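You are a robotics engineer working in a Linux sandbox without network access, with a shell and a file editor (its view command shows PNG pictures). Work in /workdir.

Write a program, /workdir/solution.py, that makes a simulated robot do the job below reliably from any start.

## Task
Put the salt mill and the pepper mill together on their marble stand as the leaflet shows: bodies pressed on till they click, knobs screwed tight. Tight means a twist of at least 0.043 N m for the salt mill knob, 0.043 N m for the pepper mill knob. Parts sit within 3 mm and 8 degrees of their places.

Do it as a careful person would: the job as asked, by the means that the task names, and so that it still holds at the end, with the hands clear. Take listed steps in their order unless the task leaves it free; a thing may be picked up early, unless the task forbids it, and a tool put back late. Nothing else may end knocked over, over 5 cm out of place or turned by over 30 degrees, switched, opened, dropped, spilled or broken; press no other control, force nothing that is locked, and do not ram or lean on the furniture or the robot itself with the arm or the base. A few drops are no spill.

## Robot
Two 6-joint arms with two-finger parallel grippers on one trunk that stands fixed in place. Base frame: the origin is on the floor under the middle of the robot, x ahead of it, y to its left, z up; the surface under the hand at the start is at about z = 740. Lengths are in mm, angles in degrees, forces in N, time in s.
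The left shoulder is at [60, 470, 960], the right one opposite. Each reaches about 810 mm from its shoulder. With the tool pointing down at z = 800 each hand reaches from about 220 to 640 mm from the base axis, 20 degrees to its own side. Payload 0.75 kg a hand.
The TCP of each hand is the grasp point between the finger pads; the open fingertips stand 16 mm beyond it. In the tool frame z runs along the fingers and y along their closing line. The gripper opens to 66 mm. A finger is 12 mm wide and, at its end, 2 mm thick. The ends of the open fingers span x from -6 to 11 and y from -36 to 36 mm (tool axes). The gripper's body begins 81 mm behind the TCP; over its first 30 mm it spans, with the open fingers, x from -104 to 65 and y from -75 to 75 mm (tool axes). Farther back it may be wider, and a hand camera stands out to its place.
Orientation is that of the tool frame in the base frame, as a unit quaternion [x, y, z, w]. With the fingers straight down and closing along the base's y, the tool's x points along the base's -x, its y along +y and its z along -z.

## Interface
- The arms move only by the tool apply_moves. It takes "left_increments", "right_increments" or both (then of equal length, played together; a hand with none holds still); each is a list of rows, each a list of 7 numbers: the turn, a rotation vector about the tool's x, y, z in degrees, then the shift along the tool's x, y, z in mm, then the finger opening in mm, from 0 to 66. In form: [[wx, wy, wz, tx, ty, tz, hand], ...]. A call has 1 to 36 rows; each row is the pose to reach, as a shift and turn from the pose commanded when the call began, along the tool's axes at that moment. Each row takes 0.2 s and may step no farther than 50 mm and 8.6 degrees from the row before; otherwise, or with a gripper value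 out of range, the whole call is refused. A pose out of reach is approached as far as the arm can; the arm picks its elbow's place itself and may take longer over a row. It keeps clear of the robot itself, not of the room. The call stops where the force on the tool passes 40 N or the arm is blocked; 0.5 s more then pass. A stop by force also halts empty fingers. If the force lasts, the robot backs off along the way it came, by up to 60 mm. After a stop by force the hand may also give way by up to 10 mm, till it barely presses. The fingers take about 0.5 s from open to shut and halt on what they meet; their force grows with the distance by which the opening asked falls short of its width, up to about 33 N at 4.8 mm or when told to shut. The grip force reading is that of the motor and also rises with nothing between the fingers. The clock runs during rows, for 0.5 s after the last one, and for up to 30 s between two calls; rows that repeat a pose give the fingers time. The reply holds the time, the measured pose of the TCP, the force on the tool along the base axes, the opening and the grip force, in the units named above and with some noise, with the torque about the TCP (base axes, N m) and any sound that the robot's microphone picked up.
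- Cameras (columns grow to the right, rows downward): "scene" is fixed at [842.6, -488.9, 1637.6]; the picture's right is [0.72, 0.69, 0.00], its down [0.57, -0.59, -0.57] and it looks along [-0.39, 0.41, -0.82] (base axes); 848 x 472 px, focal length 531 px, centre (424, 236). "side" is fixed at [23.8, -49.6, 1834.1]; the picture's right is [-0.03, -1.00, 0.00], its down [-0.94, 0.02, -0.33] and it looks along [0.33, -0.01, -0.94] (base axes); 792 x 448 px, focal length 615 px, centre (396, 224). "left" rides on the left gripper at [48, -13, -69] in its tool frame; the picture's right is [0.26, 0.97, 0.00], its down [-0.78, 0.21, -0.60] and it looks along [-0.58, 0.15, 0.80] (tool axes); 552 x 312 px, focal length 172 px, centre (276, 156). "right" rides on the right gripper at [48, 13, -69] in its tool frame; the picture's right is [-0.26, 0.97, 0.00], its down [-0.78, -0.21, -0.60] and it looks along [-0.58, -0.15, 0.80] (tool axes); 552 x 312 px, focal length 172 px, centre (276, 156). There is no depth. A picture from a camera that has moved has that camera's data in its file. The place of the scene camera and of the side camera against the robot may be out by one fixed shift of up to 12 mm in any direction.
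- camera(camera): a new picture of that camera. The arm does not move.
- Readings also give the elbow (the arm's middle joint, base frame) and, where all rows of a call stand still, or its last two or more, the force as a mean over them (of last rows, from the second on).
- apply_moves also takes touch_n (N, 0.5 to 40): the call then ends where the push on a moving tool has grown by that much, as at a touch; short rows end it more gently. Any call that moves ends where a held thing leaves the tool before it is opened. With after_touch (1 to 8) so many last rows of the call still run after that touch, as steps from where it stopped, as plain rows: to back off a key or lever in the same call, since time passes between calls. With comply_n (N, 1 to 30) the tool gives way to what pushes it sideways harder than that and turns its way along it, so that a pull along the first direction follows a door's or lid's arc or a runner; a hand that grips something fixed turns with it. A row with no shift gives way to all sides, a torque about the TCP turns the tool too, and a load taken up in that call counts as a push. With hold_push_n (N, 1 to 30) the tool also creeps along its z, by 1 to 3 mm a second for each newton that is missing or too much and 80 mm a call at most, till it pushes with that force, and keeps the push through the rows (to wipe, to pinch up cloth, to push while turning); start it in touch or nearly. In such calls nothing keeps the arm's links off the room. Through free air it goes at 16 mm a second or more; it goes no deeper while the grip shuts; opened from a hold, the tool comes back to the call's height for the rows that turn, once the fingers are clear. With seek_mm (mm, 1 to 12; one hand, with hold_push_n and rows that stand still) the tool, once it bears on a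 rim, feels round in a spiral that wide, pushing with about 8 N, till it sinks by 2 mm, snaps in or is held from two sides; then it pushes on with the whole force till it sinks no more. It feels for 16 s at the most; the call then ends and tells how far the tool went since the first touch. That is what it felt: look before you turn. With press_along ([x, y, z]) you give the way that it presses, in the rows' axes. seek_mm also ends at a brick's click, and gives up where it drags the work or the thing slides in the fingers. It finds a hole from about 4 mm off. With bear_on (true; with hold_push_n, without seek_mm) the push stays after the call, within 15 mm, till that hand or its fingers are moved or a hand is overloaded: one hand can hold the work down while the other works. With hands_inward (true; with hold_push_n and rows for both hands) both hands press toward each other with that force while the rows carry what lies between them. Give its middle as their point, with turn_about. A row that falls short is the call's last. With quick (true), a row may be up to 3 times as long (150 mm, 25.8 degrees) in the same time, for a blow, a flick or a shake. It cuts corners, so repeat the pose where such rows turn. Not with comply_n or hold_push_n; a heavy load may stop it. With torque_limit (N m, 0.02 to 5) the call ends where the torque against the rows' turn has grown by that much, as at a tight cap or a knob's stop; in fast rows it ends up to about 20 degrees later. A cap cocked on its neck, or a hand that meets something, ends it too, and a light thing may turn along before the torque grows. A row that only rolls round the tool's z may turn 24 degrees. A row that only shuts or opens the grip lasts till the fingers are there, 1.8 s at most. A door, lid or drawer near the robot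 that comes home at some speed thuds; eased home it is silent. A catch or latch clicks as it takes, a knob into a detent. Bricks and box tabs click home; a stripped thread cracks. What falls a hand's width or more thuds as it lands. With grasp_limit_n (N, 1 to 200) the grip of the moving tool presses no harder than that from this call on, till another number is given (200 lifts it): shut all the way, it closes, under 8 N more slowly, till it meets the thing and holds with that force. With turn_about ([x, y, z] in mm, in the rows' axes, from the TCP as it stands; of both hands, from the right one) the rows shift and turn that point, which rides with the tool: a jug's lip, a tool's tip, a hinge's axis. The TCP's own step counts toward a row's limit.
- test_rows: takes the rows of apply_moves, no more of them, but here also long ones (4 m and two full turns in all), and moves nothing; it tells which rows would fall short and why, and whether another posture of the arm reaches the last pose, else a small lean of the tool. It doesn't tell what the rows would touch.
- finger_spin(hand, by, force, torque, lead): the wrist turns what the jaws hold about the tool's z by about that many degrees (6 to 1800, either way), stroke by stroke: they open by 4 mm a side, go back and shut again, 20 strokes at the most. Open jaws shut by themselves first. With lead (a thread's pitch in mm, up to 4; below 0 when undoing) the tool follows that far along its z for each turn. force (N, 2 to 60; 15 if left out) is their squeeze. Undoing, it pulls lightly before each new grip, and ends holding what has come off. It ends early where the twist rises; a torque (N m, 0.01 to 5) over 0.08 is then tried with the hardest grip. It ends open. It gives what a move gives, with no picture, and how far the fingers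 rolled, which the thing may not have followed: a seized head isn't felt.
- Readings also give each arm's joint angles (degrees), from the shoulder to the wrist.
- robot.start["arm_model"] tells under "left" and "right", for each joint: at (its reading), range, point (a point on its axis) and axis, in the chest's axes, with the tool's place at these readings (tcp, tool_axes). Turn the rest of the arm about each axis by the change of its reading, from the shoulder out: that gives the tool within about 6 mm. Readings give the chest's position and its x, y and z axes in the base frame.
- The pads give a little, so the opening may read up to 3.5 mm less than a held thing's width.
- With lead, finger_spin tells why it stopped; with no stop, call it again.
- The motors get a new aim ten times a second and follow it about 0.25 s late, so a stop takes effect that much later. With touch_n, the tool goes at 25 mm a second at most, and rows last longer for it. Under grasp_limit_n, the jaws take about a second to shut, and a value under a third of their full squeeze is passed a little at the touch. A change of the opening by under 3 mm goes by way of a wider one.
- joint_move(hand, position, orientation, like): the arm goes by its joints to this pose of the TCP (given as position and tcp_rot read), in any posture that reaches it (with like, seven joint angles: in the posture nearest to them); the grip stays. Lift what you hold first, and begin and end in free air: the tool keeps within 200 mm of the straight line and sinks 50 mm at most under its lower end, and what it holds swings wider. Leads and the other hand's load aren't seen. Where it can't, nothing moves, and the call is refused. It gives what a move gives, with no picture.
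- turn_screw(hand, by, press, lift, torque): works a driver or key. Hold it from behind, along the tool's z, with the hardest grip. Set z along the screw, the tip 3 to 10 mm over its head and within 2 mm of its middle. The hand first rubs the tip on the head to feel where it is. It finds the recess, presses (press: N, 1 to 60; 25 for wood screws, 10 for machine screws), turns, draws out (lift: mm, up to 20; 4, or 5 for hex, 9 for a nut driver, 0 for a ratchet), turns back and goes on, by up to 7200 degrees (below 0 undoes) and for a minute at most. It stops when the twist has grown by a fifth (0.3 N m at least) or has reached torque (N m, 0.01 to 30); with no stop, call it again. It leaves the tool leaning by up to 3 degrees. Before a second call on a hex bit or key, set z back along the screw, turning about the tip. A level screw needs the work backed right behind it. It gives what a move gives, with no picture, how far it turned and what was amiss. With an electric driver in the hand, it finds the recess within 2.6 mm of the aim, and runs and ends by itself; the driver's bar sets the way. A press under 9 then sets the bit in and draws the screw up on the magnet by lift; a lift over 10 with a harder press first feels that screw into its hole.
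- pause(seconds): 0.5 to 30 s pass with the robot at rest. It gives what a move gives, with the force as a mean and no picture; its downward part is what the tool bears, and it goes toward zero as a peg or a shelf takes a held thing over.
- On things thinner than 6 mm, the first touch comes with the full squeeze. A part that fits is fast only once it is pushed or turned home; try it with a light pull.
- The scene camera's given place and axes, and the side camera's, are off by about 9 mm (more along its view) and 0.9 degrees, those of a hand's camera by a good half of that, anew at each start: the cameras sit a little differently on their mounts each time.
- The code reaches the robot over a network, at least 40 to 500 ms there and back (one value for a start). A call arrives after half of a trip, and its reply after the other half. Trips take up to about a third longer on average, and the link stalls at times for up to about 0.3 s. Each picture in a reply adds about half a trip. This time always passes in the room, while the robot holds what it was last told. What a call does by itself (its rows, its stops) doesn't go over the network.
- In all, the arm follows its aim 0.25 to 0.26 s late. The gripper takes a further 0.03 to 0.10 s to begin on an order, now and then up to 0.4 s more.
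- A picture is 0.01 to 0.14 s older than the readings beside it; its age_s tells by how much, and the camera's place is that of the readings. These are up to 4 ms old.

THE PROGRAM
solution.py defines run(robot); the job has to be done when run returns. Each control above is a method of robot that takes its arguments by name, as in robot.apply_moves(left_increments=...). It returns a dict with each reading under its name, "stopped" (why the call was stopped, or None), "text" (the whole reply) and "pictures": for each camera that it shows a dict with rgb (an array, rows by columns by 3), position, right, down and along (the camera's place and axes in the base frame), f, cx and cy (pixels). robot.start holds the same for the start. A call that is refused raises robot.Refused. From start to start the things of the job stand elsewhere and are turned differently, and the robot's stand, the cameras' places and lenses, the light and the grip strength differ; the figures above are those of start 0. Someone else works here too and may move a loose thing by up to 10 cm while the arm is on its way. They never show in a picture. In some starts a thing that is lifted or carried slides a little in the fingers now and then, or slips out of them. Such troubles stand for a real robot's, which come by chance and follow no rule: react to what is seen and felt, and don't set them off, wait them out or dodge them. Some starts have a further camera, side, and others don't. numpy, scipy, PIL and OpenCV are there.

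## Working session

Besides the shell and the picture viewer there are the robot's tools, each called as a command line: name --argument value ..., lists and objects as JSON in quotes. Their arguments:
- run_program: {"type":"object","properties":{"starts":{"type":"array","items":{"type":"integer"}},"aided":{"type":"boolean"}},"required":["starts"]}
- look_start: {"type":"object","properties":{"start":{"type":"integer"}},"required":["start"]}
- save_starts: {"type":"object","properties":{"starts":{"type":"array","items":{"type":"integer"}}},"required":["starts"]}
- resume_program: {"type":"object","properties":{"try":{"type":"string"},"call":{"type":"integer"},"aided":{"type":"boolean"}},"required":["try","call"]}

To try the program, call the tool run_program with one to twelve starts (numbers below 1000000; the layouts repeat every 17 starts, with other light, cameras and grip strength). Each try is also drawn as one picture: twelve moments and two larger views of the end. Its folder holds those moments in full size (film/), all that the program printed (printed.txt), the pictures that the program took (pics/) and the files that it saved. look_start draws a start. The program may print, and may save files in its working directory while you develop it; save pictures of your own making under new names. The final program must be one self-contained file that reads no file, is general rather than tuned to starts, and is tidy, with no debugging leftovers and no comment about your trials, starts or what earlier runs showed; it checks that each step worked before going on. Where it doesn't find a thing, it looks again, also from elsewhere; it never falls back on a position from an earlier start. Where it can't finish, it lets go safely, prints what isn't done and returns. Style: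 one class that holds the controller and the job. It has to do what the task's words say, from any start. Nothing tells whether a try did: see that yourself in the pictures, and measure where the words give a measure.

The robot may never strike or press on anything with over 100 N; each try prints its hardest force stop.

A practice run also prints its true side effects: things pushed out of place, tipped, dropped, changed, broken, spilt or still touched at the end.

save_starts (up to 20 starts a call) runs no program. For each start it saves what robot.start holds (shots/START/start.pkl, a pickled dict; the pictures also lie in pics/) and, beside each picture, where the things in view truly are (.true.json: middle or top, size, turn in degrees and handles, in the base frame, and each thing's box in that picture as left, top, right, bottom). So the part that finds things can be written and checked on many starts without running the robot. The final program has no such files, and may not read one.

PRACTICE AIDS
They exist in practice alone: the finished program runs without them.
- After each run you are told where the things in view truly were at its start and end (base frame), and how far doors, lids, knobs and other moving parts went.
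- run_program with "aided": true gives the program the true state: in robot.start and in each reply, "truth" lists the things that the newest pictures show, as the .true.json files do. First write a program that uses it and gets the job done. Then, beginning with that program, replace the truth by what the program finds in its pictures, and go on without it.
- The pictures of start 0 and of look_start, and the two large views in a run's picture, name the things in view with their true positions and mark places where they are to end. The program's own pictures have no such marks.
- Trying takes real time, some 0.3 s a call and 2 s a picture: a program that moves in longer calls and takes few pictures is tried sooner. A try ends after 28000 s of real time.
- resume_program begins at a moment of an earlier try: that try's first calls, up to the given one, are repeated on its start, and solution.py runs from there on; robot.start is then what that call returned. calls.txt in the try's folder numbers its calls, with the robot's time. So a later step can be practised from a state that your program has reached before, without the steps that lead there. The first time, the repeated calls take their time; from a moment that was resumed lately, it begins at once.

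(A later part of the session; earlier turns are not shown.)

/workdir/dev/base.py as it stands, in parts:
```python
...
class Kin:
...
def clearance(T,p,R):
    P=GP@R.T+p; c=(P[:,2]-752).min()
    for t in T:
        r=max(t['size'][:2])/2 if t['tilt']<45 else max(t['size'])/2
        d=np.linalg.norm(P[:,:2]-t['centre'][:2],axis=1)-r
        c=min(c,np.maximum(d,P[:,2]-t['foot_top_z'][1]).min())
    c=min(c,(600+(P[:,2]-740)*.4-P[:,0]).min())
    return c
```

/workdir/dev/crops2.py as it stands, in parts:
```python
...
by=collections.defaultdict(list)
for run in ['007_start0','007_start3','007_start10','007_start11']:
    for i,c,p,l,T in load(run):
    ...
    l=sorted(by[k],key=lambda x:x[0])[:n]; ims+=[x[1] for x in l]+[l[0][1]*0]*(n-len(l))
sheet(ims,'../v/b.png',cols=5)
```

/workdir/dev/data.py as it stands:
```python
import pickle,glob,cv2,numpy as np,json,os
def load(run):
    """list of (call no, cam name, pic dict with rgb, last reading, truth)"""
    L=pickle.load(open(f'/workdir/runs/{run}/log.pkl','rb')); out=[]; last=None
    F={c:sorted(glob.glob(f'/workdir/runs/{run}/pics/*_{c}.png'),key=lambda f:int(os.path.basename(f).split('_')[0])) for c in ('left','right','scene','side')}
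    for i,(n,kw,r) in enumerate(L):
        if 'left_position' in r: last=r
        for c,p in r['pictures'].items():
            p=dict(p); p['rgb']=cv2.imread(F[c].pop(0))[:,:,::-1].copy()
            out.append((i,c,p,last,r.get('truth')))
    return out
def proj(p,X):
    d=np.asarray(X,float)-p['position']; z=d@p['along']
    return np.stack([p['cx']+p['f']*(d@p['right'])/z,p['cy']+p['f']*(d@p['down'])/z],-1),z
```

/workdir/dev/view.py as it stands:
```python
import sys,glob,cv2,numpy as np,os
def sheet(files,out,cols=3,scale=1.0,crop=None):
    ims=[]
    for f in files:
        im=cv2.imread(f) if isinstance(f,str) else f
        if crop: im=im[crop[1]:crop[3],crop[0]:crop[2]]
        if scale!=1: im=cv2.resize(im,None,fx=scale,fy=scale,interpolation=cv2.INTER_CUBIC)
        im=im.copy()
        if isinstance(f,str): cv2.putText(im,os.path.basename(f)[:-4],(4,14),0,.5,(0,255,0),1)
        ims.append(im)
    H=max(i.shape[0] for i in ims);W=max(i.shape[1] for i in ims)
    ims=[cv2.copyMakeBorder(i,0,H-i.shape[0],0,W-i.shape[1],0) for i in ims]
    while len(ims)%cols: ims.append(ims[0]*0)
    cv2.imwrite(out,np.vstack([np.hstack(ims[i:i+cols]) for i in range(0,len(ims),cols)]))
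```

View /workdir/v/b.png

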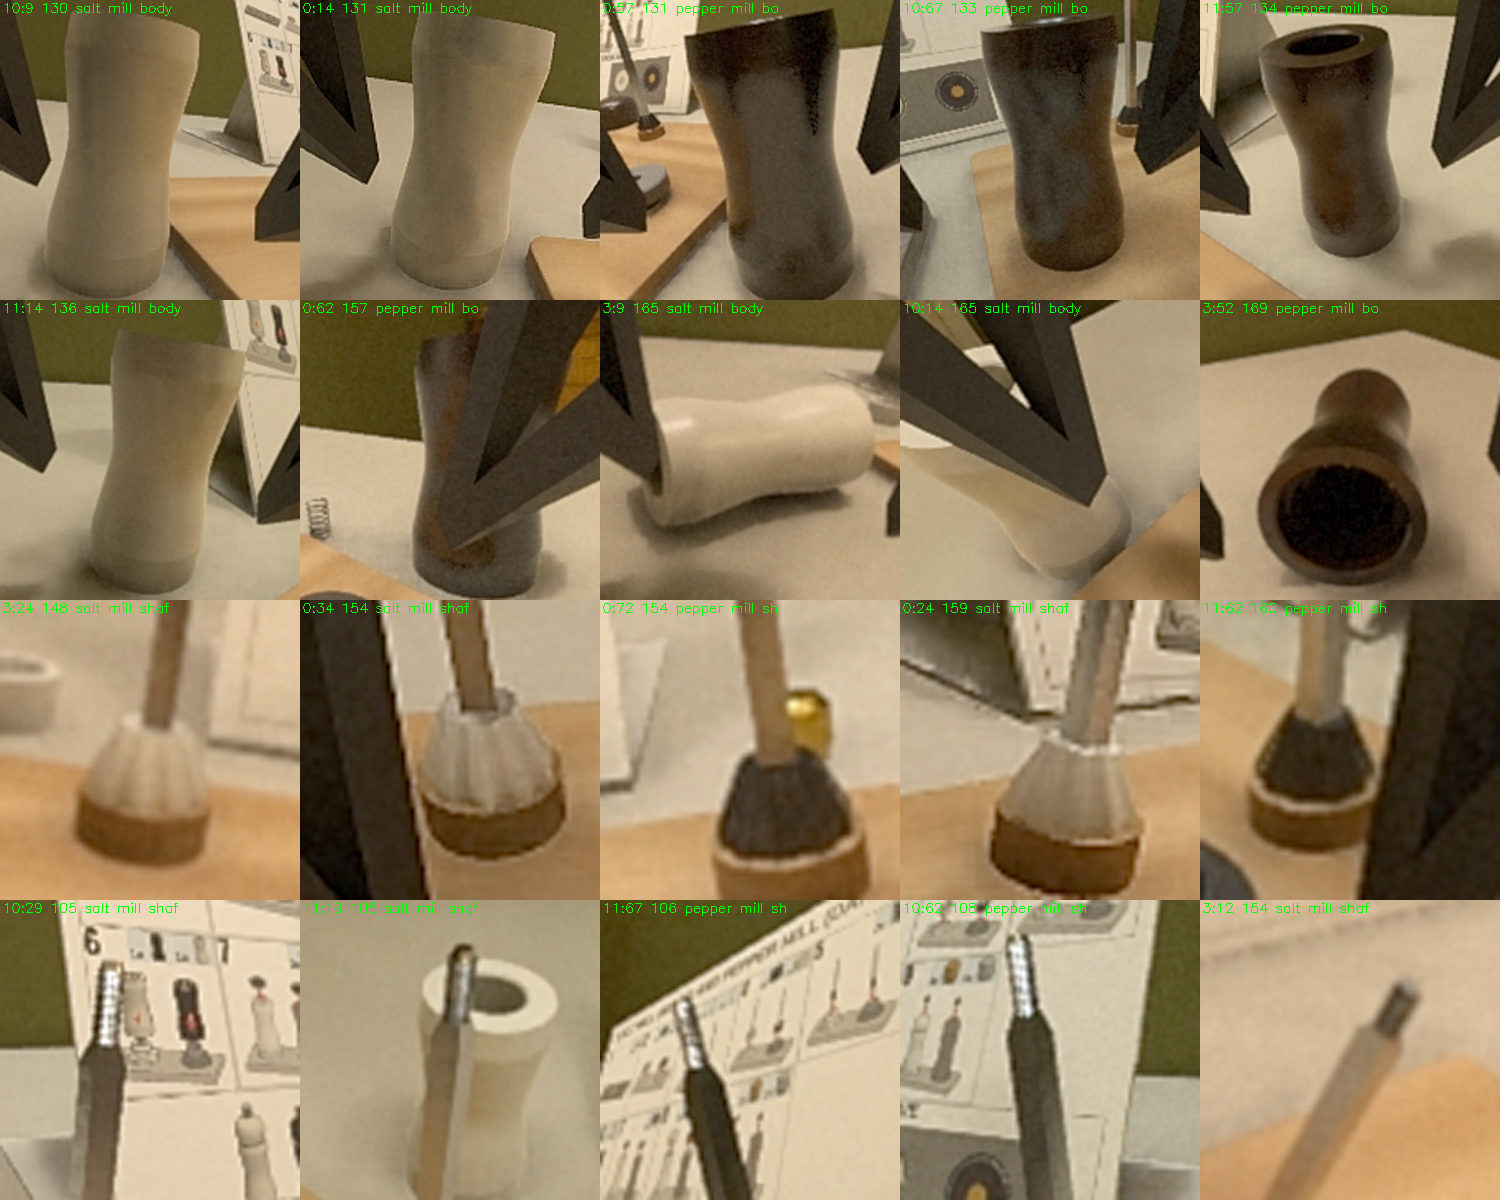

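```bash
cd /workdir/dev; cat > vis0.py <<'E'
import numpy as np, cv2
from types import SimpleNamespace as NS
from scipy.spatial.transform import Rotation as Rot
cv2.setNumThreads(1)
def rot(v): return cv2.Rodrigues(np.radians(np.asarray(v,float)))[0]
def rvec(R): return Rot.from_matrix(R).as_rotvec(degrees=True)
PROF={
 'foot':[(0,0),(27,0),(27,12),(20.5,12),(20.5,18),(17.5,18),(17.5,11),(3.3,11),(3.3,3),(0,3)],
 'ring':[(13,0),(17,0),(17,18),(12.5,18),(9.5,11)],
 'spring':[(5,0),(6,0),(6,22),(5,22)],
 'bush':[(4.5,0),(13.5,0),(13.5,8),(19,8),(19,16),(4.5,16)],
 'top':[(3.5,0),(22,0),(24,8),(26,16),(26,20),(24.5,25),(21,29.5),(15,32.5),(8,34),(3.5,34)],
 'knob':[(0,0),(7,0),(8.5,2),(8.5,15),(6,19),(0,19)],
 'body':[(21,0),(27,0),(27,12),(26,22),(23.5,35),(21,48),(20,58),(21,68),(23,79),(24.5,88),(24.5,100),(14,100),(14,30),(21,20)],
 'shaft':[(0,0),(2.5,0),(2.5,7),(11.5,7),(6.5,22),(3.6,22),(3.6,137),(2.4,141),(2.4,155),(0,155)],
 'seat':[(27.7,0),(30.5,0),(30.5,5),(27.7,5)],
}
def solid(prof):
    v=np.array(prof,float); d=np.roll(v,-1,0)-v; L=np.linalg.norm(d,axis=1)
    n=np.c_[d[:,1],-d[:,0]]/L[:,None]; npv=np.roll(n,1,0)
    turn=np.degrees(np.arctan2(npv[:,0]*n[:,1]-npv[:,1]*n[:,0],(npv*n).sum(1)))
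    R,H=v[:,0].max(),v[:,1].max()
    g=np.zeros((int(H*4)+9,int(R*4)+5),np.uint8)
    w=v.copy(); w[w[:,0]==0,0]=-2
    cv2.fillPoly(g,[np.round((w*4+[0,4])*16).astype(np.int32)],1,shift=4)
    g=cv2.erode(g,np.ones((3,3),np.uint8))
    return NS(v=v,d=d,L=L,n=n,npv=npv,turn=turn,R=R,H=H,grid=g>0)
STEPS=np.array([1,2,3,4.5,6,8,10,12,14.5,17,20,23,26,30,34,38,43,48,54,60,68,76,86,96,110])
def inside(s,P):
    r=np.minimum(np.hypot(P[...,0],P[...,1])*4+.5,s.grid.shape[1]-1).astype(int)
    z=np.clip(P[...,2]*4+4.5,0,s.grid.shape[0]-1).astype(int)
    return s.grid[z,r]
def outline(s,eye,gap):
    """points, tangents, outward normals, kind(0 silhouette,1 crease), vertex index & weight of next vertex"""
    er,ph=np.hypot(eye[0],eye[1])+1e-6,np.arctan2(eye[1],eye[0])
    r,z=s.v.T
    m=np.where(r>0,np.maximum(np.round(np.pi*r/gap),4)*2,0).astype(int)
    i=np.repeat(np.arange(len(r)),m); a=(np.arange(m.sum())-np.repeat(np.cumsum(m)-m,m)+.5)*2*np.pi/m[i]
    dr,dz=er*np.cos(a)-r[i],eye[2]-z[i]
    f0=s.npv[i,0]*dr+s.npv[i,1]*dz>0; f1=s.n[i,0]*dr+s.n[i,1]*dz>0
    sil=(f0!=f1)&(s.turn[i]>0); k=sil|(f0&f1&(np.abs(s.turn[i])>40))
    i,a,sil=i[k],a[k]+ph,sil[k]; c,sn=np.cos(a),np.sin(a)
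    nb=s.n[i]+s.npv[i]
    P=[np.c_[r[i]*c,r[i]*sn,z[i]]];T=[np.c_[-sn,c,0*c]];N=[np.c_[nb[:,0]*c,nb[:,0]*sn,nb[:,1]]];K=[~sil];I=[i+0.]
    cs=(s.n[:,0]*r-s.n[:,1]*(eye[2]-z))/np.maximum(s.n[:,0]*er,1e-9)
    j=np.nonzero((s.n[:,0]>1e-3)&(np.abs(cs)<1))[0]
    view=np.hypot(er,eye[2]-z[j])
    m=np.round(s.L[j]*np.abs(s.d[j,1]*er-s.d[j,0]*(eye[2]-z[j])*cs[j])/s.L[j]/view/gap).astype(int)
    t=(np.arange(m.sum())-np.repeat(np.cumsum(m)-m,m)+.5)/np.repeat(m,m); j=np.repeat(j,m)
    for sg in (1,-1):
        a=ph+sg*np.arccos(cs[j]); c,sn=np.cos(a),np.sin(a); rr=r[j]+t*s.d[j,0]
        P.append(np.c_[rr*c,rr*sn,z[j]+t*s.d[j,1]]);T.append(np.c_[s.d[j,0]*c,s.d[j,0]*sn,s.d[j,1]]/s.L[j,None])
        N.append(np.c_[s.n[j,0]*c,s.n[j,0]*sn,s.n[j,1]]);K.append(np.zeros(len(j),bool));I.append(j+t)
    P,T,N,K,I=map(np.concatenate,(P,T,N,K,I))
    ray=eye-P; ray/=np.linalg.norm(ray,axis=1)[:,None]
    st=STEPS[STEPS<max(2*s.R,s.H)+5]
    k=~inside(s,P[:,None]+ray[:,None]*st[:,None]).any(1)
    return P[k],T[k],N[k],K[k],I[k]
MIX=np.array([[1,1,1],[2,-2,0],[1,1,-2]],np.float32)*np.array([[1/3],[.5],[.5]],np.float32)
def prep(p):
    im=np.log(p['rgb'].astype(np.float32)+25)@MIX.T
    R=np.array([p['right'],p['down'],p['along']]).T
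    u,_,vt=np.linalg.svd(R)
    return NS(im=cv2.GaussianBlur(im,(0,0),.6),R=u@vt,t=np.array(p['position']),f=p['f'],c=np.array([p['cx'],p['cy']])-.5,rgb=p['rgb'],mask=None)
def project(v,X):
    d=(X-v.t)@v.R; z=np.maximum(d[...,2:],1e-3)
    return v.c+v.f*d[...,:2]/z,d
def sample(im,uv):
    uv=uv.astype(np.float32)
    return cv2.remap(im,uv[...,0].reshape(len(uv),-1),uv[...,1].reshape(len(uv),-1),cv2.INTER_LINEAR,borderMode=cv2.BORDER_REPLICATE).reshape(*uv.shape[:-1],-1)
def planes(v):
    gx=cv2.Sobel(v.im,cv2.CV_32F,1,0)/8; gy=cv2.Sobel(v.im,cv2.CV_32F,0,1)/8
    xx,xy,yy=[cv2.GaussianBlur((a*b).sum(2),(0,0),.8) for a,b in((gx,gx),(gx,gy),(gy,gy))]
    e=xx+yy; v.noise=np.sqrt(np.percentile(e,35))
    k=1/(e+(4*v.noise)**2)
    v.c2=np.dstack([(xx-yy)*k,2*xy*k])
    if v.mask is not None: v.c2[v.mask]=0
def edges(v,things,gap=2.5):
    out=[]
    for k,t in enumerate(things):
        eye=(v.t-t.p)@t.R; u,d=project(v,t.p+t.R[:,2]*t.s.H/2)
        if d[2]<25 or abs(u[0]-v.c[0])>v.c[0]+60 or abs(u[1]-v.c[1])>v.c[1]+60: continue
        P,T,N,K,I=outline(t.s,eye,gap*d[2]/v.f)
        X=P@t.R.T+t.p; u,d=project(v,X); u2,_=project(v,X+.1*T@t.R.T); tg=u2-u; tg/=np.linalg.norm(tg,axis=1)[:,None]+1e-12
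        n=np.c_[tg[:,1],-tg[:,0]]; u3,_=project(v,X+.1*N@t.R.T); n*=np.where(((u3-u)*n).sum(1)<0,-1,1)[:,None]
        ok=(d[:,2]>15)&(u[:,0]>2)&(u[:,1]>2)&(u[:,0]<v.im.shape[1]-3)&(u[:,1]<v.im.shape[0]-3)
        if ok.any(): out.append((X[ok],u[ok],n[ok],K[ok],I[ok],np.full(ok.sum(),k)))
    if not out: return None
    return NS(**dict(zip(('X','u','n','crease','I','k'),map(np.concatenate,zip(*out)))))
def search(v,e,w):
    s=np.arange(-w-1,w+1.01,.5); tg=np.c_[-e.n[:,1],e.n[:,0]]
    uv=e.u[:,None,None]+e.n[:,None,None]*s[None,:,None,None]+tg[:,None,None]*np.array([-1.3,0,1.3])[None,None,:,None]
    c=sample(v.im,uv).mean(2); g=np.linalg.norm(c[:,2:]-c[:,:-2],axis=2); s=s[1:-1]
    pk=(g[:,1:-1]>=g[:,2:])&(g[:,1:-1]>g[:,:-2]); gm=g[:,1:-1]
    sc=np.where(pk,gm/(gm+4*v.noise)*np.exp(-.5*(s[1:-1]/(w*.7))**2),0)
    j=sc.argmax(1); i=np.arange(len(j)); a,b,c=g[i,j],g[i,j+1],g[i,j+2]
    off=s[j+1]+.5*.5*(a-c)/np.minimum(a-2*b+c,-1e-9)
    wt=np.where(sc[i,j]>0,b**2/(b**2+(3*v.noise)**2),0)
    if v.mask is not None:
        ui=np.round(e.u).astype(int); wt[v.mask[ui[:,1],ui[:,0]]]=0
    return np.clip(off,-w,w),wt
def grad(v,e):
    """change of normal offset per world shift of each point"""
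    d=(e.X-v.t)@v.R
    g=np.c_[e.n,-(e.n*d[:,:2]).sum(1)/d[:,2]]*(v.f/d[:,2:])
    return g@v.R.T
def draw(v,e,scale=3,wt=None):
    im=cv2.resize((255*(v.rgb[:,:,::-1]/255.)**.7).astype(np.uint8),None,fx=scale,fy=scale,interpolation=cv2.INTER_CUBIC)
    if e is not None:
      for i,(u,k) in enumerate(zip(e.u,e.crease)):
        cv2.circle(im,tuple(np.round(((u+.5)*scale-.5)*8).astype(int)),8,(0,255,255) if k else (0,255,0),-1,cv2.LINE_AA,3)
    return im
E
cat > pnp.py <<'E'
from vis0 import *
import vis0
from data import load
from view import sheet
import pickle,sys
S={k:solid(p) for k,p in PROF.items()}
SEAT=(50,10)
def things(T,S=S):
    out=[]
    for t in T:
        k=t['name'].split()[-1]; c=np.array(t['centre'])
        if k=='stand':
            R=rot([0,0,t['yaw']])
            for sg in(-1,1): out.append(NS(s=S['seat'],R=R,p=np.r_[c[:2],758]+R@[sg*SEAT[0],SEAT[1],0],name='seat',kind='seat',sg=sg))
        elif t['tilt']==0: out.append(NS(s=S[k],R=np.eye(3),p=np.r_[c[:2],t['foot_top_z'][0]],name=t['name'],kind=k))
    return out
def fmask(run,cam,D):
    ims=np.array([p['rgb'].mean(2) for i,c,p,l,T in D if c==cam])
    m=(np.percentile(ims,85,axis=0)<np.percentile(ims,85)*.45).astype(np.uint8)
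    m=cv2.morphologyEx(m,cv2.MORPH_OPEN,np.ones((3,3),np.uint8))
    return cv2.dilate(m,np.ones((7,7),np.uint8))>0
def refine(v,th,ws=(6,4,3,2,2,1.5,1.5),prior=(15,5)):
    t0,R0=v.t.copy(),v.R.copy()
    for w in ws:
        e=edges(v,th)
        if e is None: return None
        off,wt=search(v,e,w); g=grad(v,e)
        J=-np.c_[g,np.cross(e.X-v.t,g)*np.pi/180]
        x=np.zeros(6); Pi=np.diag([prior[0]**-2.]*3+[prior[1]**-2.]*3); x0=np.r_[v.t-t0,rvec(v.R@R0.T)]
        for it in range(4):
            W=wt/(1+((off-J@x)/(w*.4))**2)**2
            H=J.T@(J*W[:,None])+Pi; x=np.linalg.solve(H,J.T@(W*off)-Pi@x0)
        v.t=v.t+x[:3]; v.R=rot(x[3:])@v.R
    v.cov=np.linalg.inv(H); 
    ui=np.round(e.u).astype(int); vis=~v.mask[ui[:,1],ui[:,0]]
    v.q=(wt*(np.abs(off-J@x)<.8))[vis].mean() if vis.any() else 0; v.n=vis.sum()
    return e
def coarse(v,th,tcp,rng,n=6000):
    e=edges(v,th,4)
    if e is None: return []
    c2=cv2.GaussianBlur(v.c2,(0,0),1.5); o=np.c_[e.n[:,0]**2-e.n[:,1]**2,2*e.n[:,0]*e.n[:,1]].astype(np.float32)
    w=rng.normal(size=(n,3))*2; dt=rng.normal(size=(n,3))*6
    Rs=Rot.from_rotvec(w,degrees=True).as_matrix()@v.R; ts=v.t+dt
    d=np.einsum('nij,njk->nik',(e.X[None]-ts[:,None]).astype(np.float32),Rs.astype(np.float32))
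    u=v.c+v.f*d[...,:2]/np.maximum(d[...,2:],1)
    sc=(sample(c2,u)*o).sum((1,2))
    return [(ts[i],Rs[i]) for i in np.argsort(-sc)[:5]]
def solve(run):
    D=load(run); rng=np.random.default_rng(0); out=[]
    M={c:fmask(run,c,D) for c in('left','right')}
    for i,c,p,l,T in D:
        if c not in M: continue
        v=prep(p); v.mask=M[c]; planes(v); th=things(T); t0,R0=v.t,v.R; best=None
        for t,R in coarse(v,th,None,rng):
            v.t,v.R=t,R; e=refine(v,th)
            if e is not None and (best is None or v.q*v.n>best[0]): best=(v.q*v.n,v.t,v.R,v.q,v.cov)
        if best is None: continue
        out.append(dict(run=run,i=i,cam=c,t0=t0,R0=R0,t=best[1],R=best[2],q=best[3],n=best[0],cov=best[4],last=l))
    return out
if __name__=='__main__':
    np.set_printoptions(precision=1,suppress=True,linewidth=200)
    for run in sys.argv[1:]:
        o=solve(run); pickle.dump(o,open(f'/workdir/runs/{run}/pnp.pkl','wb'))
        for r in o[::2]: print(r['i'],r['cam'],f"{r['q']:.2f} {r['n']:.0f}",r['t']-r['t0'],rvec(r['R']@r['R0'].T),np.sqrt(np.diag(r['cov'])))
E
time OMP_NUM_THREADS=1 python3 pnp.py 007_start0 007_start10
```

```text
0 right 0.62 295 [10.6 -1.7 -7.2] [-2.3  1.  -1.9] [1.5 0.9 0.6 0.1 0.2 0.1]
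7 left 0.71 171 [ 1.3 11.8 -2. ] [-0.3  1.5 -1.3] [1.6 1.7 1.2 0.2 0.3 0.2]
12 left 0.77 87 [12.1  8.1  0.1] [ 0.5  2.  -1.6] [2.9 3.2 3.2 0.9 0.9 0.4]
17 left 0.78 579 [11.7  3.4 -3.4] [ 0.3  1.  -1.6] [0.8 0.4 0.6 0.1 0.2 0. ]
22 left 0.76 382 [12.7 -0.7 -0.1] [ 0.3  0.6 -1.7] [1.2 0.6 1.1 0.1 0.2 0.1]
27 left 0.74 550 [ 8.5  7.7 -4.3] [-0.1  1.3 -1.4] [0.8 0.4 0.3 0.1 0.1 0. ]
32 left 0.71 366 [ 8.5  8.1 -3.9] [ 0.1  1.4 -1.4] [1.  0.6 0.4 0.1 0.2 0. ]
37 left 0.74 440 [ 9.4 -0.8 -4.8] [ 0.2  0.8 -1.7] [1.4 0.5 0.9 0.1 0.2 0.1]
42 left 0.74 664 [10.7  7.2 -4.3] [ 0.4  0.9 -1.6] [0.5 0.4 0.4 0.  0.1 0. ]
47 left 0.71 480 [10.7  2.6 -5.7] [ 0.2  0.6 -1.4] [1.2 0.6 0.8 0.1 0.2 0.1]
55 right 0.59 345 [ 9.4 13.3 -3.9] [-0.6  2.7 -0.4] [0.8 0.3 0.8 0.1 0.2 0.1]
60 right 0.72 121 [15.4 -2.9 -1.8] [-1.5  0.1 -2.4] [1.2 1.5 0.8 0.3 0.3 0.3]
65 right 0.63 338 [14.6  4.2 -3. ] [-1.8  1.9 -1.6] [0.8 0.6 0.6 0.1 0.2 0.1]
70 right 0.76 135 [16.   4.7 -3.2] [-1.4  1.  -1.8] [1.  0.8 0.6 0.1 0.2 0.1]
75 right 0.69 475 [ 9.8  7.  -7.2] [-2.6  0.3 -1.6] [0.8 0.7 0.5 0.1 0.2 0.1]
80 right 0.66 228 [14.9 -5.4 -0.7] [-0.8  0.4 -2.2] [0.9 1.  1.1 0.2 0.2 0.1]
85 right 0.66 619 [10.3  9.6 -5.9] [-2.7 -0.1 -1.7] [0.8 0.4 0.6 0.1 0.2 0. ]
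90 right 0.57 314 [ 4.1 10.1 -7. ] [-2.9 -0.7 -2.5] [0.7 0.6 0.4 0.1 0.1 0. ]
0 right 0.68 445 [  1.3  -5.4 -11.6] [-0.5 -2.6  2.6] [1.5 0.5 0.4 0.1 0.3 0. ]
7 left 0.64 307 [ 6.2 -7.8 -1.9] [ 2.7 -0.4 -1.2] [1.  0.4 1.2 0.1 0.2 0.1]
12 left 0.69 115 [ 5.5  2.  -8.8] [ 3.3 -1.4 -0.2] [0.9 1.2 0.7 0.3 0.2 0.1]
17 left 0.71 520 [ 5.1 -7.3 -4.4] [ 2.9 -1.1 -0.9] [1.  0.5 0.8 0.1 0.2 0.1]
22 left 0.76 248 [ 5.5 -7.1 -6.2] [ 3.1 -1.8 -0.8] [0.8 0.4 0.5 0.1 0.2 0.1]
27 left 0.64 221 [ 7.1 -9.8 -0.5] [ 2.7 -1.5 -1. ] [1.5 0.3 1.7 0.2 0.2 0.1]
32 left 0.71 591 [ 8.4 -7.5 -5.5] [ 1.8 -2.6 -1. ] [0.8 0.7 0.7 0.1 0.2 0.1]
37 left 0.71 567 [  1.9 -11.2  -4.8] [ 2.3 -2.5 -0.6] [0.9 0.4 0.4 0.1 0.2 0.1]
42 left 0.61 256 [ 17.5 -13.4  -8.4] [ 2.3 -0.1 -0.9] [1.7 1.3 1.4 0.3 0.3 0.1]
47 left 0.66 431 [ 10.6 -15.8   1.3] [ 3.1 -1.8 -0.8] [1.4 1.1 0.8 0.2 0.2 0.1]
55 right 0.62 284 [ 8.  -1.3 -7.2] [-2.  -2.3  2.2] [0.5 0.5 0.6 0.1 0.1 0.1]
60 right 0.56 191 [10.3  0.2 -4.7] [-2.8 -2.4  1.7] [1.3 0.6 1.4 0.1 0.2 0.1]
65 right 0.66 167 [ 1.8 -5.1 -6.7] [-0.9 -2.3  3.5] [0.8 0.6 0.8 0.1 0.2 0.1]
70 right 0.56 460 [ 5.7  9.4 -9.8] [-0.2 -2.5  2.5] [1.  0.6 0.6 0.1 0.2 0.1]
75 right 0.51 354 [ 2.  -2.1 -9.5] [-0.5 -2.8  3.1] [0.6 0.6 0.6 0.1 0.2 0. ]
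80 right 0.57 439 [ 6.7  7.6 -8.4] [-0.1 -2.2  2.5] [1.2 0.7 1.  0.1 0.2 0.1]
real	0m58.068s
user	0m51.529s
sys	0m6.356s
```

```bash
cd /workdir/dev; (OMP_NUM_THREADS=1 python3 pnp.py 007_start3 >/dev/null &  OMP_NUM_THREADS=1 python3 pnp.py 007_start11 > /dev/null; wait); cat > ov.py <<'E'
from pnp import *
import collections
by=collections.defaultdict(list)
for run in ['007_start0','007_start3','007_start10','007_start11']:
    D={(i,c):(p,T) for i,c,p,l,T in load(run)}
    for r in pickle.load(open(f'/workdir/runs/{run}/pnp.pkl','rb')):
        p,T=D[r['i'],r['cam']]; v=prep(p); v.t,v.R=r['t'],r['R']
        for t in things(T):
          for dz,kk,rr in ([(15,'cone',22),(142,'tip',22)] if t.kind=='shaft' else [(t.s.H/2,t.kind,max(t.s.R*1.35,t.s.H*.65))]):
            u,d=project(v,t.p+[0,0,dz])
            if 30<d[2]<260 and 200<u[0]<352 and 50<u[1]<230 and r['q']>.6: by[kk].append((d[2],v,t,u,rr))
ims=[]
for k in ['foot','ring','spring','bush','top','knob','body','cone','tip','seat']:
    l=sorted(by[k],key=lambda x:x[0])[:3]
    for z,v,t,u,rr in l:
        r=rr*172/z; sc=130/r
        im=draw(v,edges(v,[t],2),sc); im=cv2.getRectSubPix(im,(260,260),tuple(map(float,(u+.5)*sc)))[::-1,::-1]
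        ims.append(im)
    ims+=[ims[0]*0]*(3-len(l))
sheet(ims,'../v/b.png',cols=6)
E
python3 ov.py
```

```text
(no output)
```

View /workdir/v/b.png

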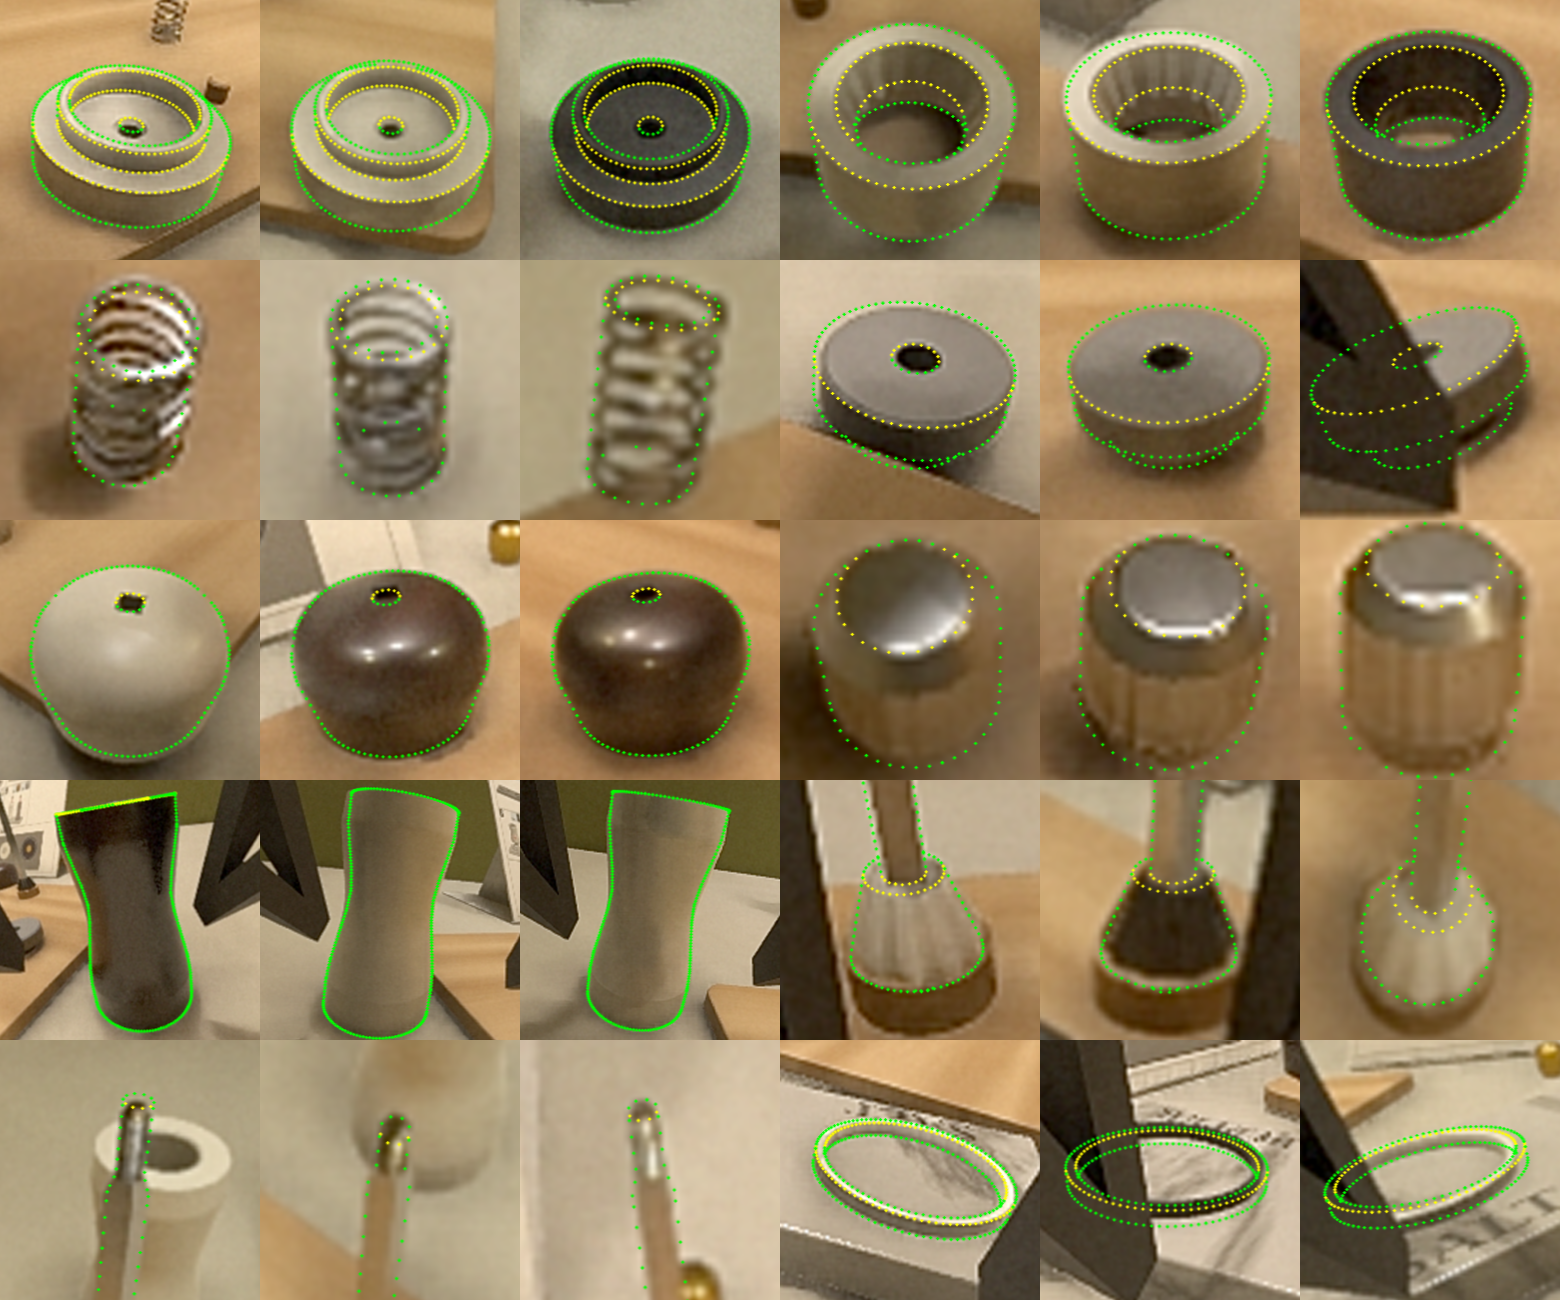

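```bash
cd /workdir/dev; cat > ba.py <<'E'
from pnp import *
import scipy.sparse as sp, scipy.sparse.linalg as spl
np.set_printoptions(precision=2,suppress=True,linewidth=200)
PR={k:np.array(v,float) for k,v in PROF.items()}
PR['seat']=np.array([(27.7,2),(30.5,2),(30.5,5),(27.7,5)])
PR['bush']=np.array([(4.3,0),(13.5,0),(13.5,8),(19,8),(19,15),(18,16),(4.3,16)])
PR['knob']=np.array([(0,0),(7,0),(8.3,1.5),(8.3,15),(5.5,19),(0,19)])
PR['foot']=np.array([(0,0),(27,0),(27,12),(20.5,12),(20.5,18),(17.5,18),(17.5,12),(3.3,12),(3.3,3),(0,3)])
PR['ring']=np.array([(12.5,0),(17,0),(17,18),(12.5,18)])
P0={k:v.copy() for k,v in PR.items()}
views=[];objs={}
for run in ['007_start0','007_start3','007_start10','007_start11']:
    DD=load(run); D={(i,c):(p,T) for i,c,p,l,T in DD}; M={c:fmask(run,c,DD) for c in('left','right')}
    for r in pickle.load(open(f'/workdir/runs/{run}/pnp.pkl','rb')):
        if r['q']<.55 or r['n']<100: continue
        p,T=D[r['i'],r['cam']]; v=prep(p); v.mask=M[r['cam']]; planes(v); del v.c2; v.t,v.R=r['t'],r['R']; v.r=r; v.th=[]
        for t in things(T):
            key=(run,t.name,tuple(np.round(t.p)))
            if key not in objs: t.p0=t.p.copy(); t.id=len(objs); objs[key]=t
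            v.th.append(objs[key])
        views.append(v)
print(len(views),len(objs))
o0=6*len(views); p0=o0+2*len(objs); idx={}
n=p0
for k,v in PR.items(): idx[k]=n; n+=2*len(v)
g0=n; n+=4
G=np.zeros(4)
for it,w in enumerate([2.5,2,2,1.5,1.5,1.5,1.5,1.5]):
    SS={k:solid(v) for k,v in PR.items()}
    for t in objs.values(): t.s=SS[t.kind]
    H=np.zeros((n,n));b=np.zeros(n);tot=0;cnt=0
    for vi,v in enumerate(views):
        th=[t for t in v.th if np.linalg.norm(t.p-v.t)<450]
        e=edges(v,th,2.5)
        if e is None: continue
        off,wt=search(v,e,w); g=grad(v,e); W=wt/(1+(off/(w*.35))**2)**2
        rows=[];cols=[];vals=[];N=len(off);ar=np.arange(N)
        def add(c,val): rows.append(ar);cols.append(np.broadcast_to(c,N));vals.append(val)
        Jc=-np.c_[g,np.cross(e.X-v.t,g)*np.pi/180]
        for j in range(6): add(6*vi+j,Jc[:,j])
        ids=np.array([t.id for t in th])[e.k]
        for j in range(2): add(o0+2*ids+j,g[:,j])
        rad=e.X-np.array([t.p for t in th])[e.k]; rad[:,2]=0; rad/=np.linalg.norm(rad,axis=1)[:,None]
        gr=(g*rad).sum(1); base=np.array([idx[t.kind] for t in th])[e.k]; m=np.array([len(t.s.v) for t in th])[e.k]
        i0=e.I.astype(int); fr=e.I-i0; i1=(i0+1)%m
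        for ii,ff in((i0,1-fr),(i1,fr)): add(base+2*ii,gr*ff); add(base+2*ii+1,g[:,2]*ff)
        du=e.u-v.c; 
        add(g0,(du*e.n).sum(1)/100); add(g0+1,e.n[:,0]); add(g0+2,e.n[:,1]); add(g0+3,(du*e.n).sum(1)*(du**2).sum(1)/172.5**2/100)
        J=sp.csr_matrix((np.concatenate(vals),(np.concatenate(rows),np.concatenate(cols))),shape=(N,n))
        A=(J.T@sp.diags(W)@J).tocoo(); H[A.row,A.col]+=A.data; b+=J.T@(W*off); tot+=(W*off**2).sum();cnt+=W.sum()
    pr=np.zeros(n);x0=np.zeros(n); pr[:o0]=.02
    for t in objs.values(): pr[o0+2*t.id:o0+2*t.id+2]=1 if t.kind!='seat' else .05; x0[o0+2*t.id:o0+2*t.id+2]=(t.p-t.p0)[:2]
    for k,v in PR.items(): pr[idx[k]:idx[k]+v.size]=np.where(np.c_[v[:,0]==0,v[:,0]<0],1e6,2).ravel(); x0[idx[k]:idx[k]+v.size]=(v-P0[k]).ravel()
    pr[g0:]=1e8
    x=np.linalg.solve(H+np.diag(pr),b-pr*x0)
    pr2=pr.copy();pr2[g0:]=1; print(it,np.sqrt(tot/cnt),cnt,'f%,cx,cy,k%',np.linalg.solve(H+np.diag(pr2),b-pr*x0)[g0:])
    for vi,v in enumerate(views): v.t=v.t+x[6*vi:6*vi+3]; v.R=rot(x[6*vi+3:6*vi+6])@v.R; v.r['t'],v.r['R']=v.t,v.R; v.r['cov']=np.linalg.inv(H[6*vi:6*vi+6,6*vi:6*vi+6]+np.eye(6)*.01)
    for t in objs.values(): t.p=t.p+np.r_[x[o0+2*t.id:o0+2*t.id+2],0]
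    for k,v in PR.items(): v+=x[idx[k]:idx[k]+v.size].reshape(-1,2)
for k,v in PR.items(): print(k,[tuple(map(float,a)) for a in np.round(v,1)])
ss=[t for t in objs.values() if t.kind=='seat']
for a,c in zip(ss[::2],ss[1::2]): print('seat',(a.p-a.p0)@a.R,(c.p-c.p0)@a.R,np.linalg.norm(a.p-c.p))
pickle.dump([v.r for v in views],open('ba.pkl','wb'))
E
time python3 ba.py
```

```text
94 63
0 0.41721828076237577 21125.159994677077 f%,cx,cy,k% [ 0.    0.02  0.15 -0.03]
1 0.3368649647218594 20512.76066352805 f%,cx,cy,k% [ 0.04  0.04  0.08 -0.02]
2 0.3247478183561946 21282.073895380596 f%,cx,cy,k% [ 0.05  0.04  0.05 -0.02]
3 0.2633718067307507 18809.699343028973 f%,cx,cy,k% [ 0.04  0.02  0.03 -0.01]
4 0.2589833063354565 18871.3351274468 f%,cx,cy,k% [ 0.05  0.02  0.01 -0.01]
5 0.2557274574370072 19087.95836198932 f%,cx,cy,k% [ 0.06  0.03 -0.01 -0.01]
6 0.25341636495083014 19266.97389139384 f%,cx,cy,k% [ 0.07  0.02 -0.02 -0.01]
7 0.25186586580519116 19349.95527016505 f%,cx,cy,k% [ 0.08  0.01 -0.02 -0.01]
foot [(0.0, 0.0), (26.6, 1.2), (26.9, 12.3), (20.4, 12.8), (19.6, 18.3), (18.0, 18.3), (17.1, 11.1), (3.6, 11.2), (2.8, 2.6), (0.0, 3.0)]
ring [(13.0, 0.9), (16.7, 1.0), (17.1, 18.3), (12.7, 18.4)]
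spring [(5.2, -0.2), (6.2, 0.3), (6.2, 21.7), (5.2, 22.3)]
bush [(4.4, 0.0), (13.5, 1.1), (13.5, 8.0), (18.7, 7.0), (18.9, 15.0), (18.8, 15.3), (3.8, 16.3)]
top [(3.5, 0.0), (22.3, -0.2), (23.7, 8.0), (25.6, 16.0), (25.3, 20.0), (24.1, 25.4), (21.2, 29.5), (15.1, 32.7), (8.0, 33.9), (2.9, 34.4)]
knob [(0.0, 0.0), (6.8, 0.5), (8.0, 1.4), (8.5, 15.2), (5.7, 19.2), (0.0, 19.0)]
body [(21.0, 0.0), (26.4, 0.1), (26.5, 12.2), (25.6, 21.8), (23.4, 35.0), (21.4, 48.1), (21.3, 57.9), (22.1, 67.9), (23.7, 78.9), (25.4, 87.8), (24.3, 100.0), (13.5, 99.8), (14.0, 30.0), (21.0, 20.0)]
shaft [(0.0, 0.0), (2.3, 0.1), (2.5, 7.0), (11.6, 7.0), (6.4, 21.4), (3.7, 21.8), (3.8, 137.2), (2.4, 141.2), (2.2, 154.6), (0.0, 155.0)]
seat [(28.6, 0.5), (29.3, 0.5), (30.4, 4.7), (28.2, 4.6)]
seat [-0.74 -1.36  0.  ] [ 1.42 -2.31  0.  ] 102.16754107475195
seat [-1.1  -2.44  0.  ] [ 0.28 -1.75  0.  ] 101.37477789074737
seat [0. 0. 0.] [0. 0. 0.] 100.00000000000001
seat [-0.97 -1.86  0.  ] [ 1.22 -1.77  0.  ] 102.19642994695907
seat [-1.26 -0.93  0.  ] [ 0.31 -1.62  0.  ] 101.57336037707348
real	0m10.357s
user	0m9.974s
sys	0m0.552s
```

```bash
cd /workdir/dev
cat > em.py <<'E'
from base import *
import collections
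V=pickle.load(open('ba.pkl','rb'))
am=pickle.load(open('/workdir/shots/0/start.pkl','rb'))['arm_model']
K={h:Kin(am[h],np.array([0,0,960.])) for h in am}
by=collections.defaultdict(list)
for r in V: by[r['run'],r['cam']].append(r)
def chain(k,q):
    R=np.eye(3); t=np.zeros(3); A=[];P=[]
    for a,p,d in zip(k.ax,k.pt,q-k.q0):
        A.append(R@a);P.append(R@p+t); Rj=rot(a*d); t=t+R@(p-Rj@p); R=R@Rj
    return np.array(A),np.array(P),R@k.tcp+t,R@k.R0
def design(h,r,mode):
    q=np.array(r['last'][h+'_joint angles'])[J]; A,P,tcp,Rt=chain(K[h],q); c=r['t0']
    Jq=np.vstack([np.cross(A,c-P).T*np.pi/180,A.T])
    cols=[Jq,np.vstack([Rt,np.zeros((3,3))]),np.vstack([np.zeros((3,3)),Rt])]; sg=[2]*6+[4]*3+[.5]*3
    masses=[((P[1]+P[2])/2,.8,2),(P[3],.9,3),(P[4]+.35*(tcp-P[4]),1.0,6)]
    tau=np.array([sum(np.dot(np.cross(x-P[j],[0,0,-9.81*m]),A[j])/1000 for x,m,upto in masses if j<upto) for j in range(6)])
    if 'c' in mode: cols.append(Jq[:,1:5]*tau[1:5]); sg+=[.3,.3,1,1]
    if 'g' in mode: cols.append(Jq*(q-[30,20,80,0,50,0])/60); sg+=[.5]*6
    if 'b' in mode: cols.append(np.eye(6)); sg+=[3]*3+[.5]*3
    if 's' in mode: cols.append(Jq[:,1:5]*np.tanh(tau[1:5]/.05)); sg+=[.3]*4
    return np.hstack(cols),np.array(sg),Jq,tau
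for mode in ['','c','cb','cg','cs','cgbs']:
  print('MODE',mode); tot=[]
  for (run,h),l in by.items():
    H=0;b=0;Ds=[]
    for r in l:
        D,sg,Jq,tau=design(h,r,mode); y=np.r_[r['t']-r['t0'],rvec(r['R']@r['R0'].T)]
        W=np.linalg.inv(r['cov']+np.diag([.3]*3+[.08]*3)**2); Ds.append((D,y,W,Jq,r,tau))
    ww=np.ones(len(l))
    for it in range(5):
        H=np.diag(1/sg**2)+sum(w*D.T@W@D for w,(D,y,W,*_) in zip(ww,Ds)); x=np.linalg.solve(H,sum(w*D.T@W@y for w,(D,y,W,*_) in zip(ww,Ds)))
        chi=np.array([(y-D@x)@W@(y-D@x) for D,y,W,*_ in Ds]); ww=1/(1+chi/20)
    res=np.array([y-D@x for D,y,*_ in Ds]); tot.append(res)
    if mode in('c',): print(run,h,len(l),np.round(x,1),np.round(np.median(chi),1))
    if mode=='c' and run=='007_start0':
        for (D,y,W,Jq,r,tau),e in zip(Ds,res):
            dq=np.linalg.solve(Jq.T@W@Jq+np.eye(6)*1,Jq.T@W@e)
            print('    ',r['i'],e,dq,np.round((e-Jq@dq)@W@(e-Jq@dq),1))
  tot=np.vstack(tot); print('  mad',np.median(np.abs(tot),0)*1.48)
E
python3 em.py
```

```text
MODE 
  mad [1.17 1.15 1.09 0.21 0.3  0.11]
MODE c
007_start0 right 14 [  0.8   1.   -0.7  -2.2   1.6   2.7 -10.9  -0.7   9.3   0.3   0.5   0.2  -0.1  -0.   -0.2  -0.1] 7.9
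     0 [-0.77 -0.1   1.05 -0.03 -0.19  0.05] [ 0.04 -0.19  0.   -0.07  0.04 -0.01] 0.0
     55 [ 1.    0.55 -2.08  0.17  0.04  0.03] [ 0.13  0.29  0.08  0.18 -0.25 -0.09] 0.0
     57 [-0.32  0.9  -0.44  0.05 -0.26 -0.04] [ 0.09 -0.04  0.22  0.65 -0.13 -0.59] 0.2
     60 [-0.02  0.83 -0.37 -0.02 -0.06 -0.04] [ 0.1   0.04  0.01 -0.05 -0.04  0.17] 0.0
     62 [0.8  0.53 0.47 0.02 0.26 0.  ] [ 0.02  0.08 -0.25  0.61  0.12 -0.63] 0.6
     65 [-0.37 -0.21  0.19  0.11 -0.12  0.  ] [-0.06 -0.13  0.07  0.11 -0.06 -0.08] 0.0
     67 [-0.11 -0.41  0.08  0.02 -0.01  0.01] [-0.07 -0.04  0.04  0.11 -0.01 -0.17] 0.0
     70 [ 0.4  -0.55 -0.67  0.1   0.14 -0.03] [-0.14  0.09  0.03  0.21 -0.08 -0.17] 0.0
     75 [ 0.44 -0.3  -0.45 -0.05 -0.13 -0.13] [-0.07  0.02  0.05 -0.12 -0.15  0.09] 0.0
     77 [ 0.12 -1.85  1.93  0.02  0.36  0.13] [-0.39 -0.37  0.01  0.65  0.66 -1.05] 0.4
     80 [ 0.61 -0.07 -0.18  0.01  0.19  0.1 ] [-0.06  0.16 -0.2   0.14  0.12 -0.22] 0.0
     82 [ 1.61 -0.31  1.38  0.32  0.95  0.07] [-0.14  0.23 -0.5   0.67  0.46 -0.77] 1.6
     85 [ 3.9  -1.18  0.26 -0.07  0.36 -0.19] [-0.67  0.32 -0.32  0.26  0.23 -0.53] 0.3
     90 [ 2.05 -0.81  1.53  0.11  0.35 -0.1 ] [-0.3   0.16 -0.53  0.31  0.41 -0.18] 0.7
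007_start0 left 17 [-0.3  0.9 -0.9  0.5  1.5 -1.8 -3.5  9.3  5.1  0.4 -0.2 -0.  -0.   0.   0.  -0.2] 7.6
     0 [ 0.82 -0.04  0.59 -0.02  0.14 -0.04] [-0.07  0.13 -0.31  0.09  0.21 -0.1 ] 0.1
     7 [ 1.71 -1.36 -0.27 -0.1   0.15  0.16] [ 0.02  0.32 -0.22  0.15 -0.06  0.13] 0.1
     14 [-0.67 -8.83  0.6   0.15  0.17  3.68] [ 0.14 -0.04 -0.01 -0.18  0.08 -0.11] 1.0
     17 [-0.05  0.4  -1.7  -0.08 -0.19  0.  ] [-0.05  0.03  0.25  0.   -0.4  -0.08] 0.1
     19 [ 0.15  0.28  0.27  0.02 -0.08  0.06] [-0.05 -0.08  0.03 -0.14 -0.03  0.12] 0.0
     22 [-1.05 -1.72  2.01  0.29  0.24  0.49] [ 0.26 -0.18 -0.01 -0.49 -0.02  0.81] 0.8
     24 [-0.73  0.15 -1.42 -0.65 -0.19  0.21] [-0.16  0.11  0.26  1.82  0.19 -1.64] 2.6
     27 [-0.36  0.59 -0.72 -0.14 -0.07  0.  ] [-0.06 -0.11  0.27  0.08 -0.25 -0.06] 0.1
     29 [-0.12  0.28  0.62  0.01  0.16 -0.06] [-0.04 -0.05 -0.02  0.11  0.2  -0.17] 0.0
     32 [ 0.85 -0.08  0.47 -0.04  0.29  0.02] [-0.08  0.16 -0.28  0.18  0.27 -0.09] 0.1
     34 [-0.52 -0.72 -0.64  0.22 -0.32 -0.05] [ 0.2   0.02  0.05 -0.45 -0.15  0.41] 0.1
     37 [-1.64  2.5  -1.3  -0.48 -0.28  0.2 ] [-0.21 -0.2   0.46  0.24 -0.36 -0.19] 1.6
     39 [ 0.54 -0.98 -0.78 -0.1   0.25  0.01] [-0.01  0.31 -0.44  0.22  0.26 -0.05] 0.0
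     42 [ 2.1   1.61  1.18 -0.31  0.19 -0.24] [-0.33 -0.14  0.03  0.28 -0.07 -0.58] 0.1
     44 [ 0.33  1.23  0.94 -0.06  0.19 -0.  ] [-0.16 -0.21  0.22  0.25  0.02 -0.31] 0.0
     47 [-1.35 -1.09  1.58  0.4  -0.14  0.33] [ 0.14 -0.05 -0.08 -0.36  0.17  0.45] 0.3
     49 [ 0.3   0.18 -1.42  0.04 -0.41 -0.  ] [ 0.04  0.04  0.2  -0.32 -0.5   0.08] 0.0
007_start3 right 9 [-0.3 -0.3  0.1  0.9 -0.7 -1.9 -2.9  1.   9.  -0.  -0.6 -0.1  0.   0.  -0.6 -0.5] 7.1
007_start3 left 1 [ 0.3 -0.2  0.6 -1.4 -0.7  0.8  1.4 -1.2 -0.1 -0.2 -0.  -0.  -0.   0.1  0.  -0. ] 0.0
007_start10 right 7 [ 0.9 -0.6  0.9 -1.6 -1.7 -1.6 -4.6 -6.4  8.1 -0.  -0.1 -0.   0.  -0.   1.  -0.4] 7.6
007_start10 left 18 [ 1.1  0.4 -0.2 -3.1  0.   0.7 -8.7  0.2  5.7 -0.5 -0.3 -0.  -0.   0.   0.  -0.4] 6.9
007_start11 right 14 [-0.7  0.8 -0.6  1.9  1.2  0.4  4.2 -2.  -4.5 -0.1  0.6  0.  -0.  -0.   0.1  0.1] 5.4
007_start11 left 14 [-1.   0.1 -0.5  2.8  0.8 -1.8 -1.3 -0.4  6.4  0.2 -0.1  0.1  0.  -0.  -0.   0.2] 5.6
  mad [1.15 1.21 1.02 0.19 0.34 0.13]
MODE cb
  mad [0.91 0.68 1.   0.18 0.29 0.13]
MODE cg
  mad [0.89 0.98 0.99 0.18 0.3  0.12]
MODE cs
  mad [1.1  1.24 0.96 0.19 0.32 0.13]
MODE cgbs
  mad [0.84 0.6  0.87 0.16 0.27 0.12]
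```

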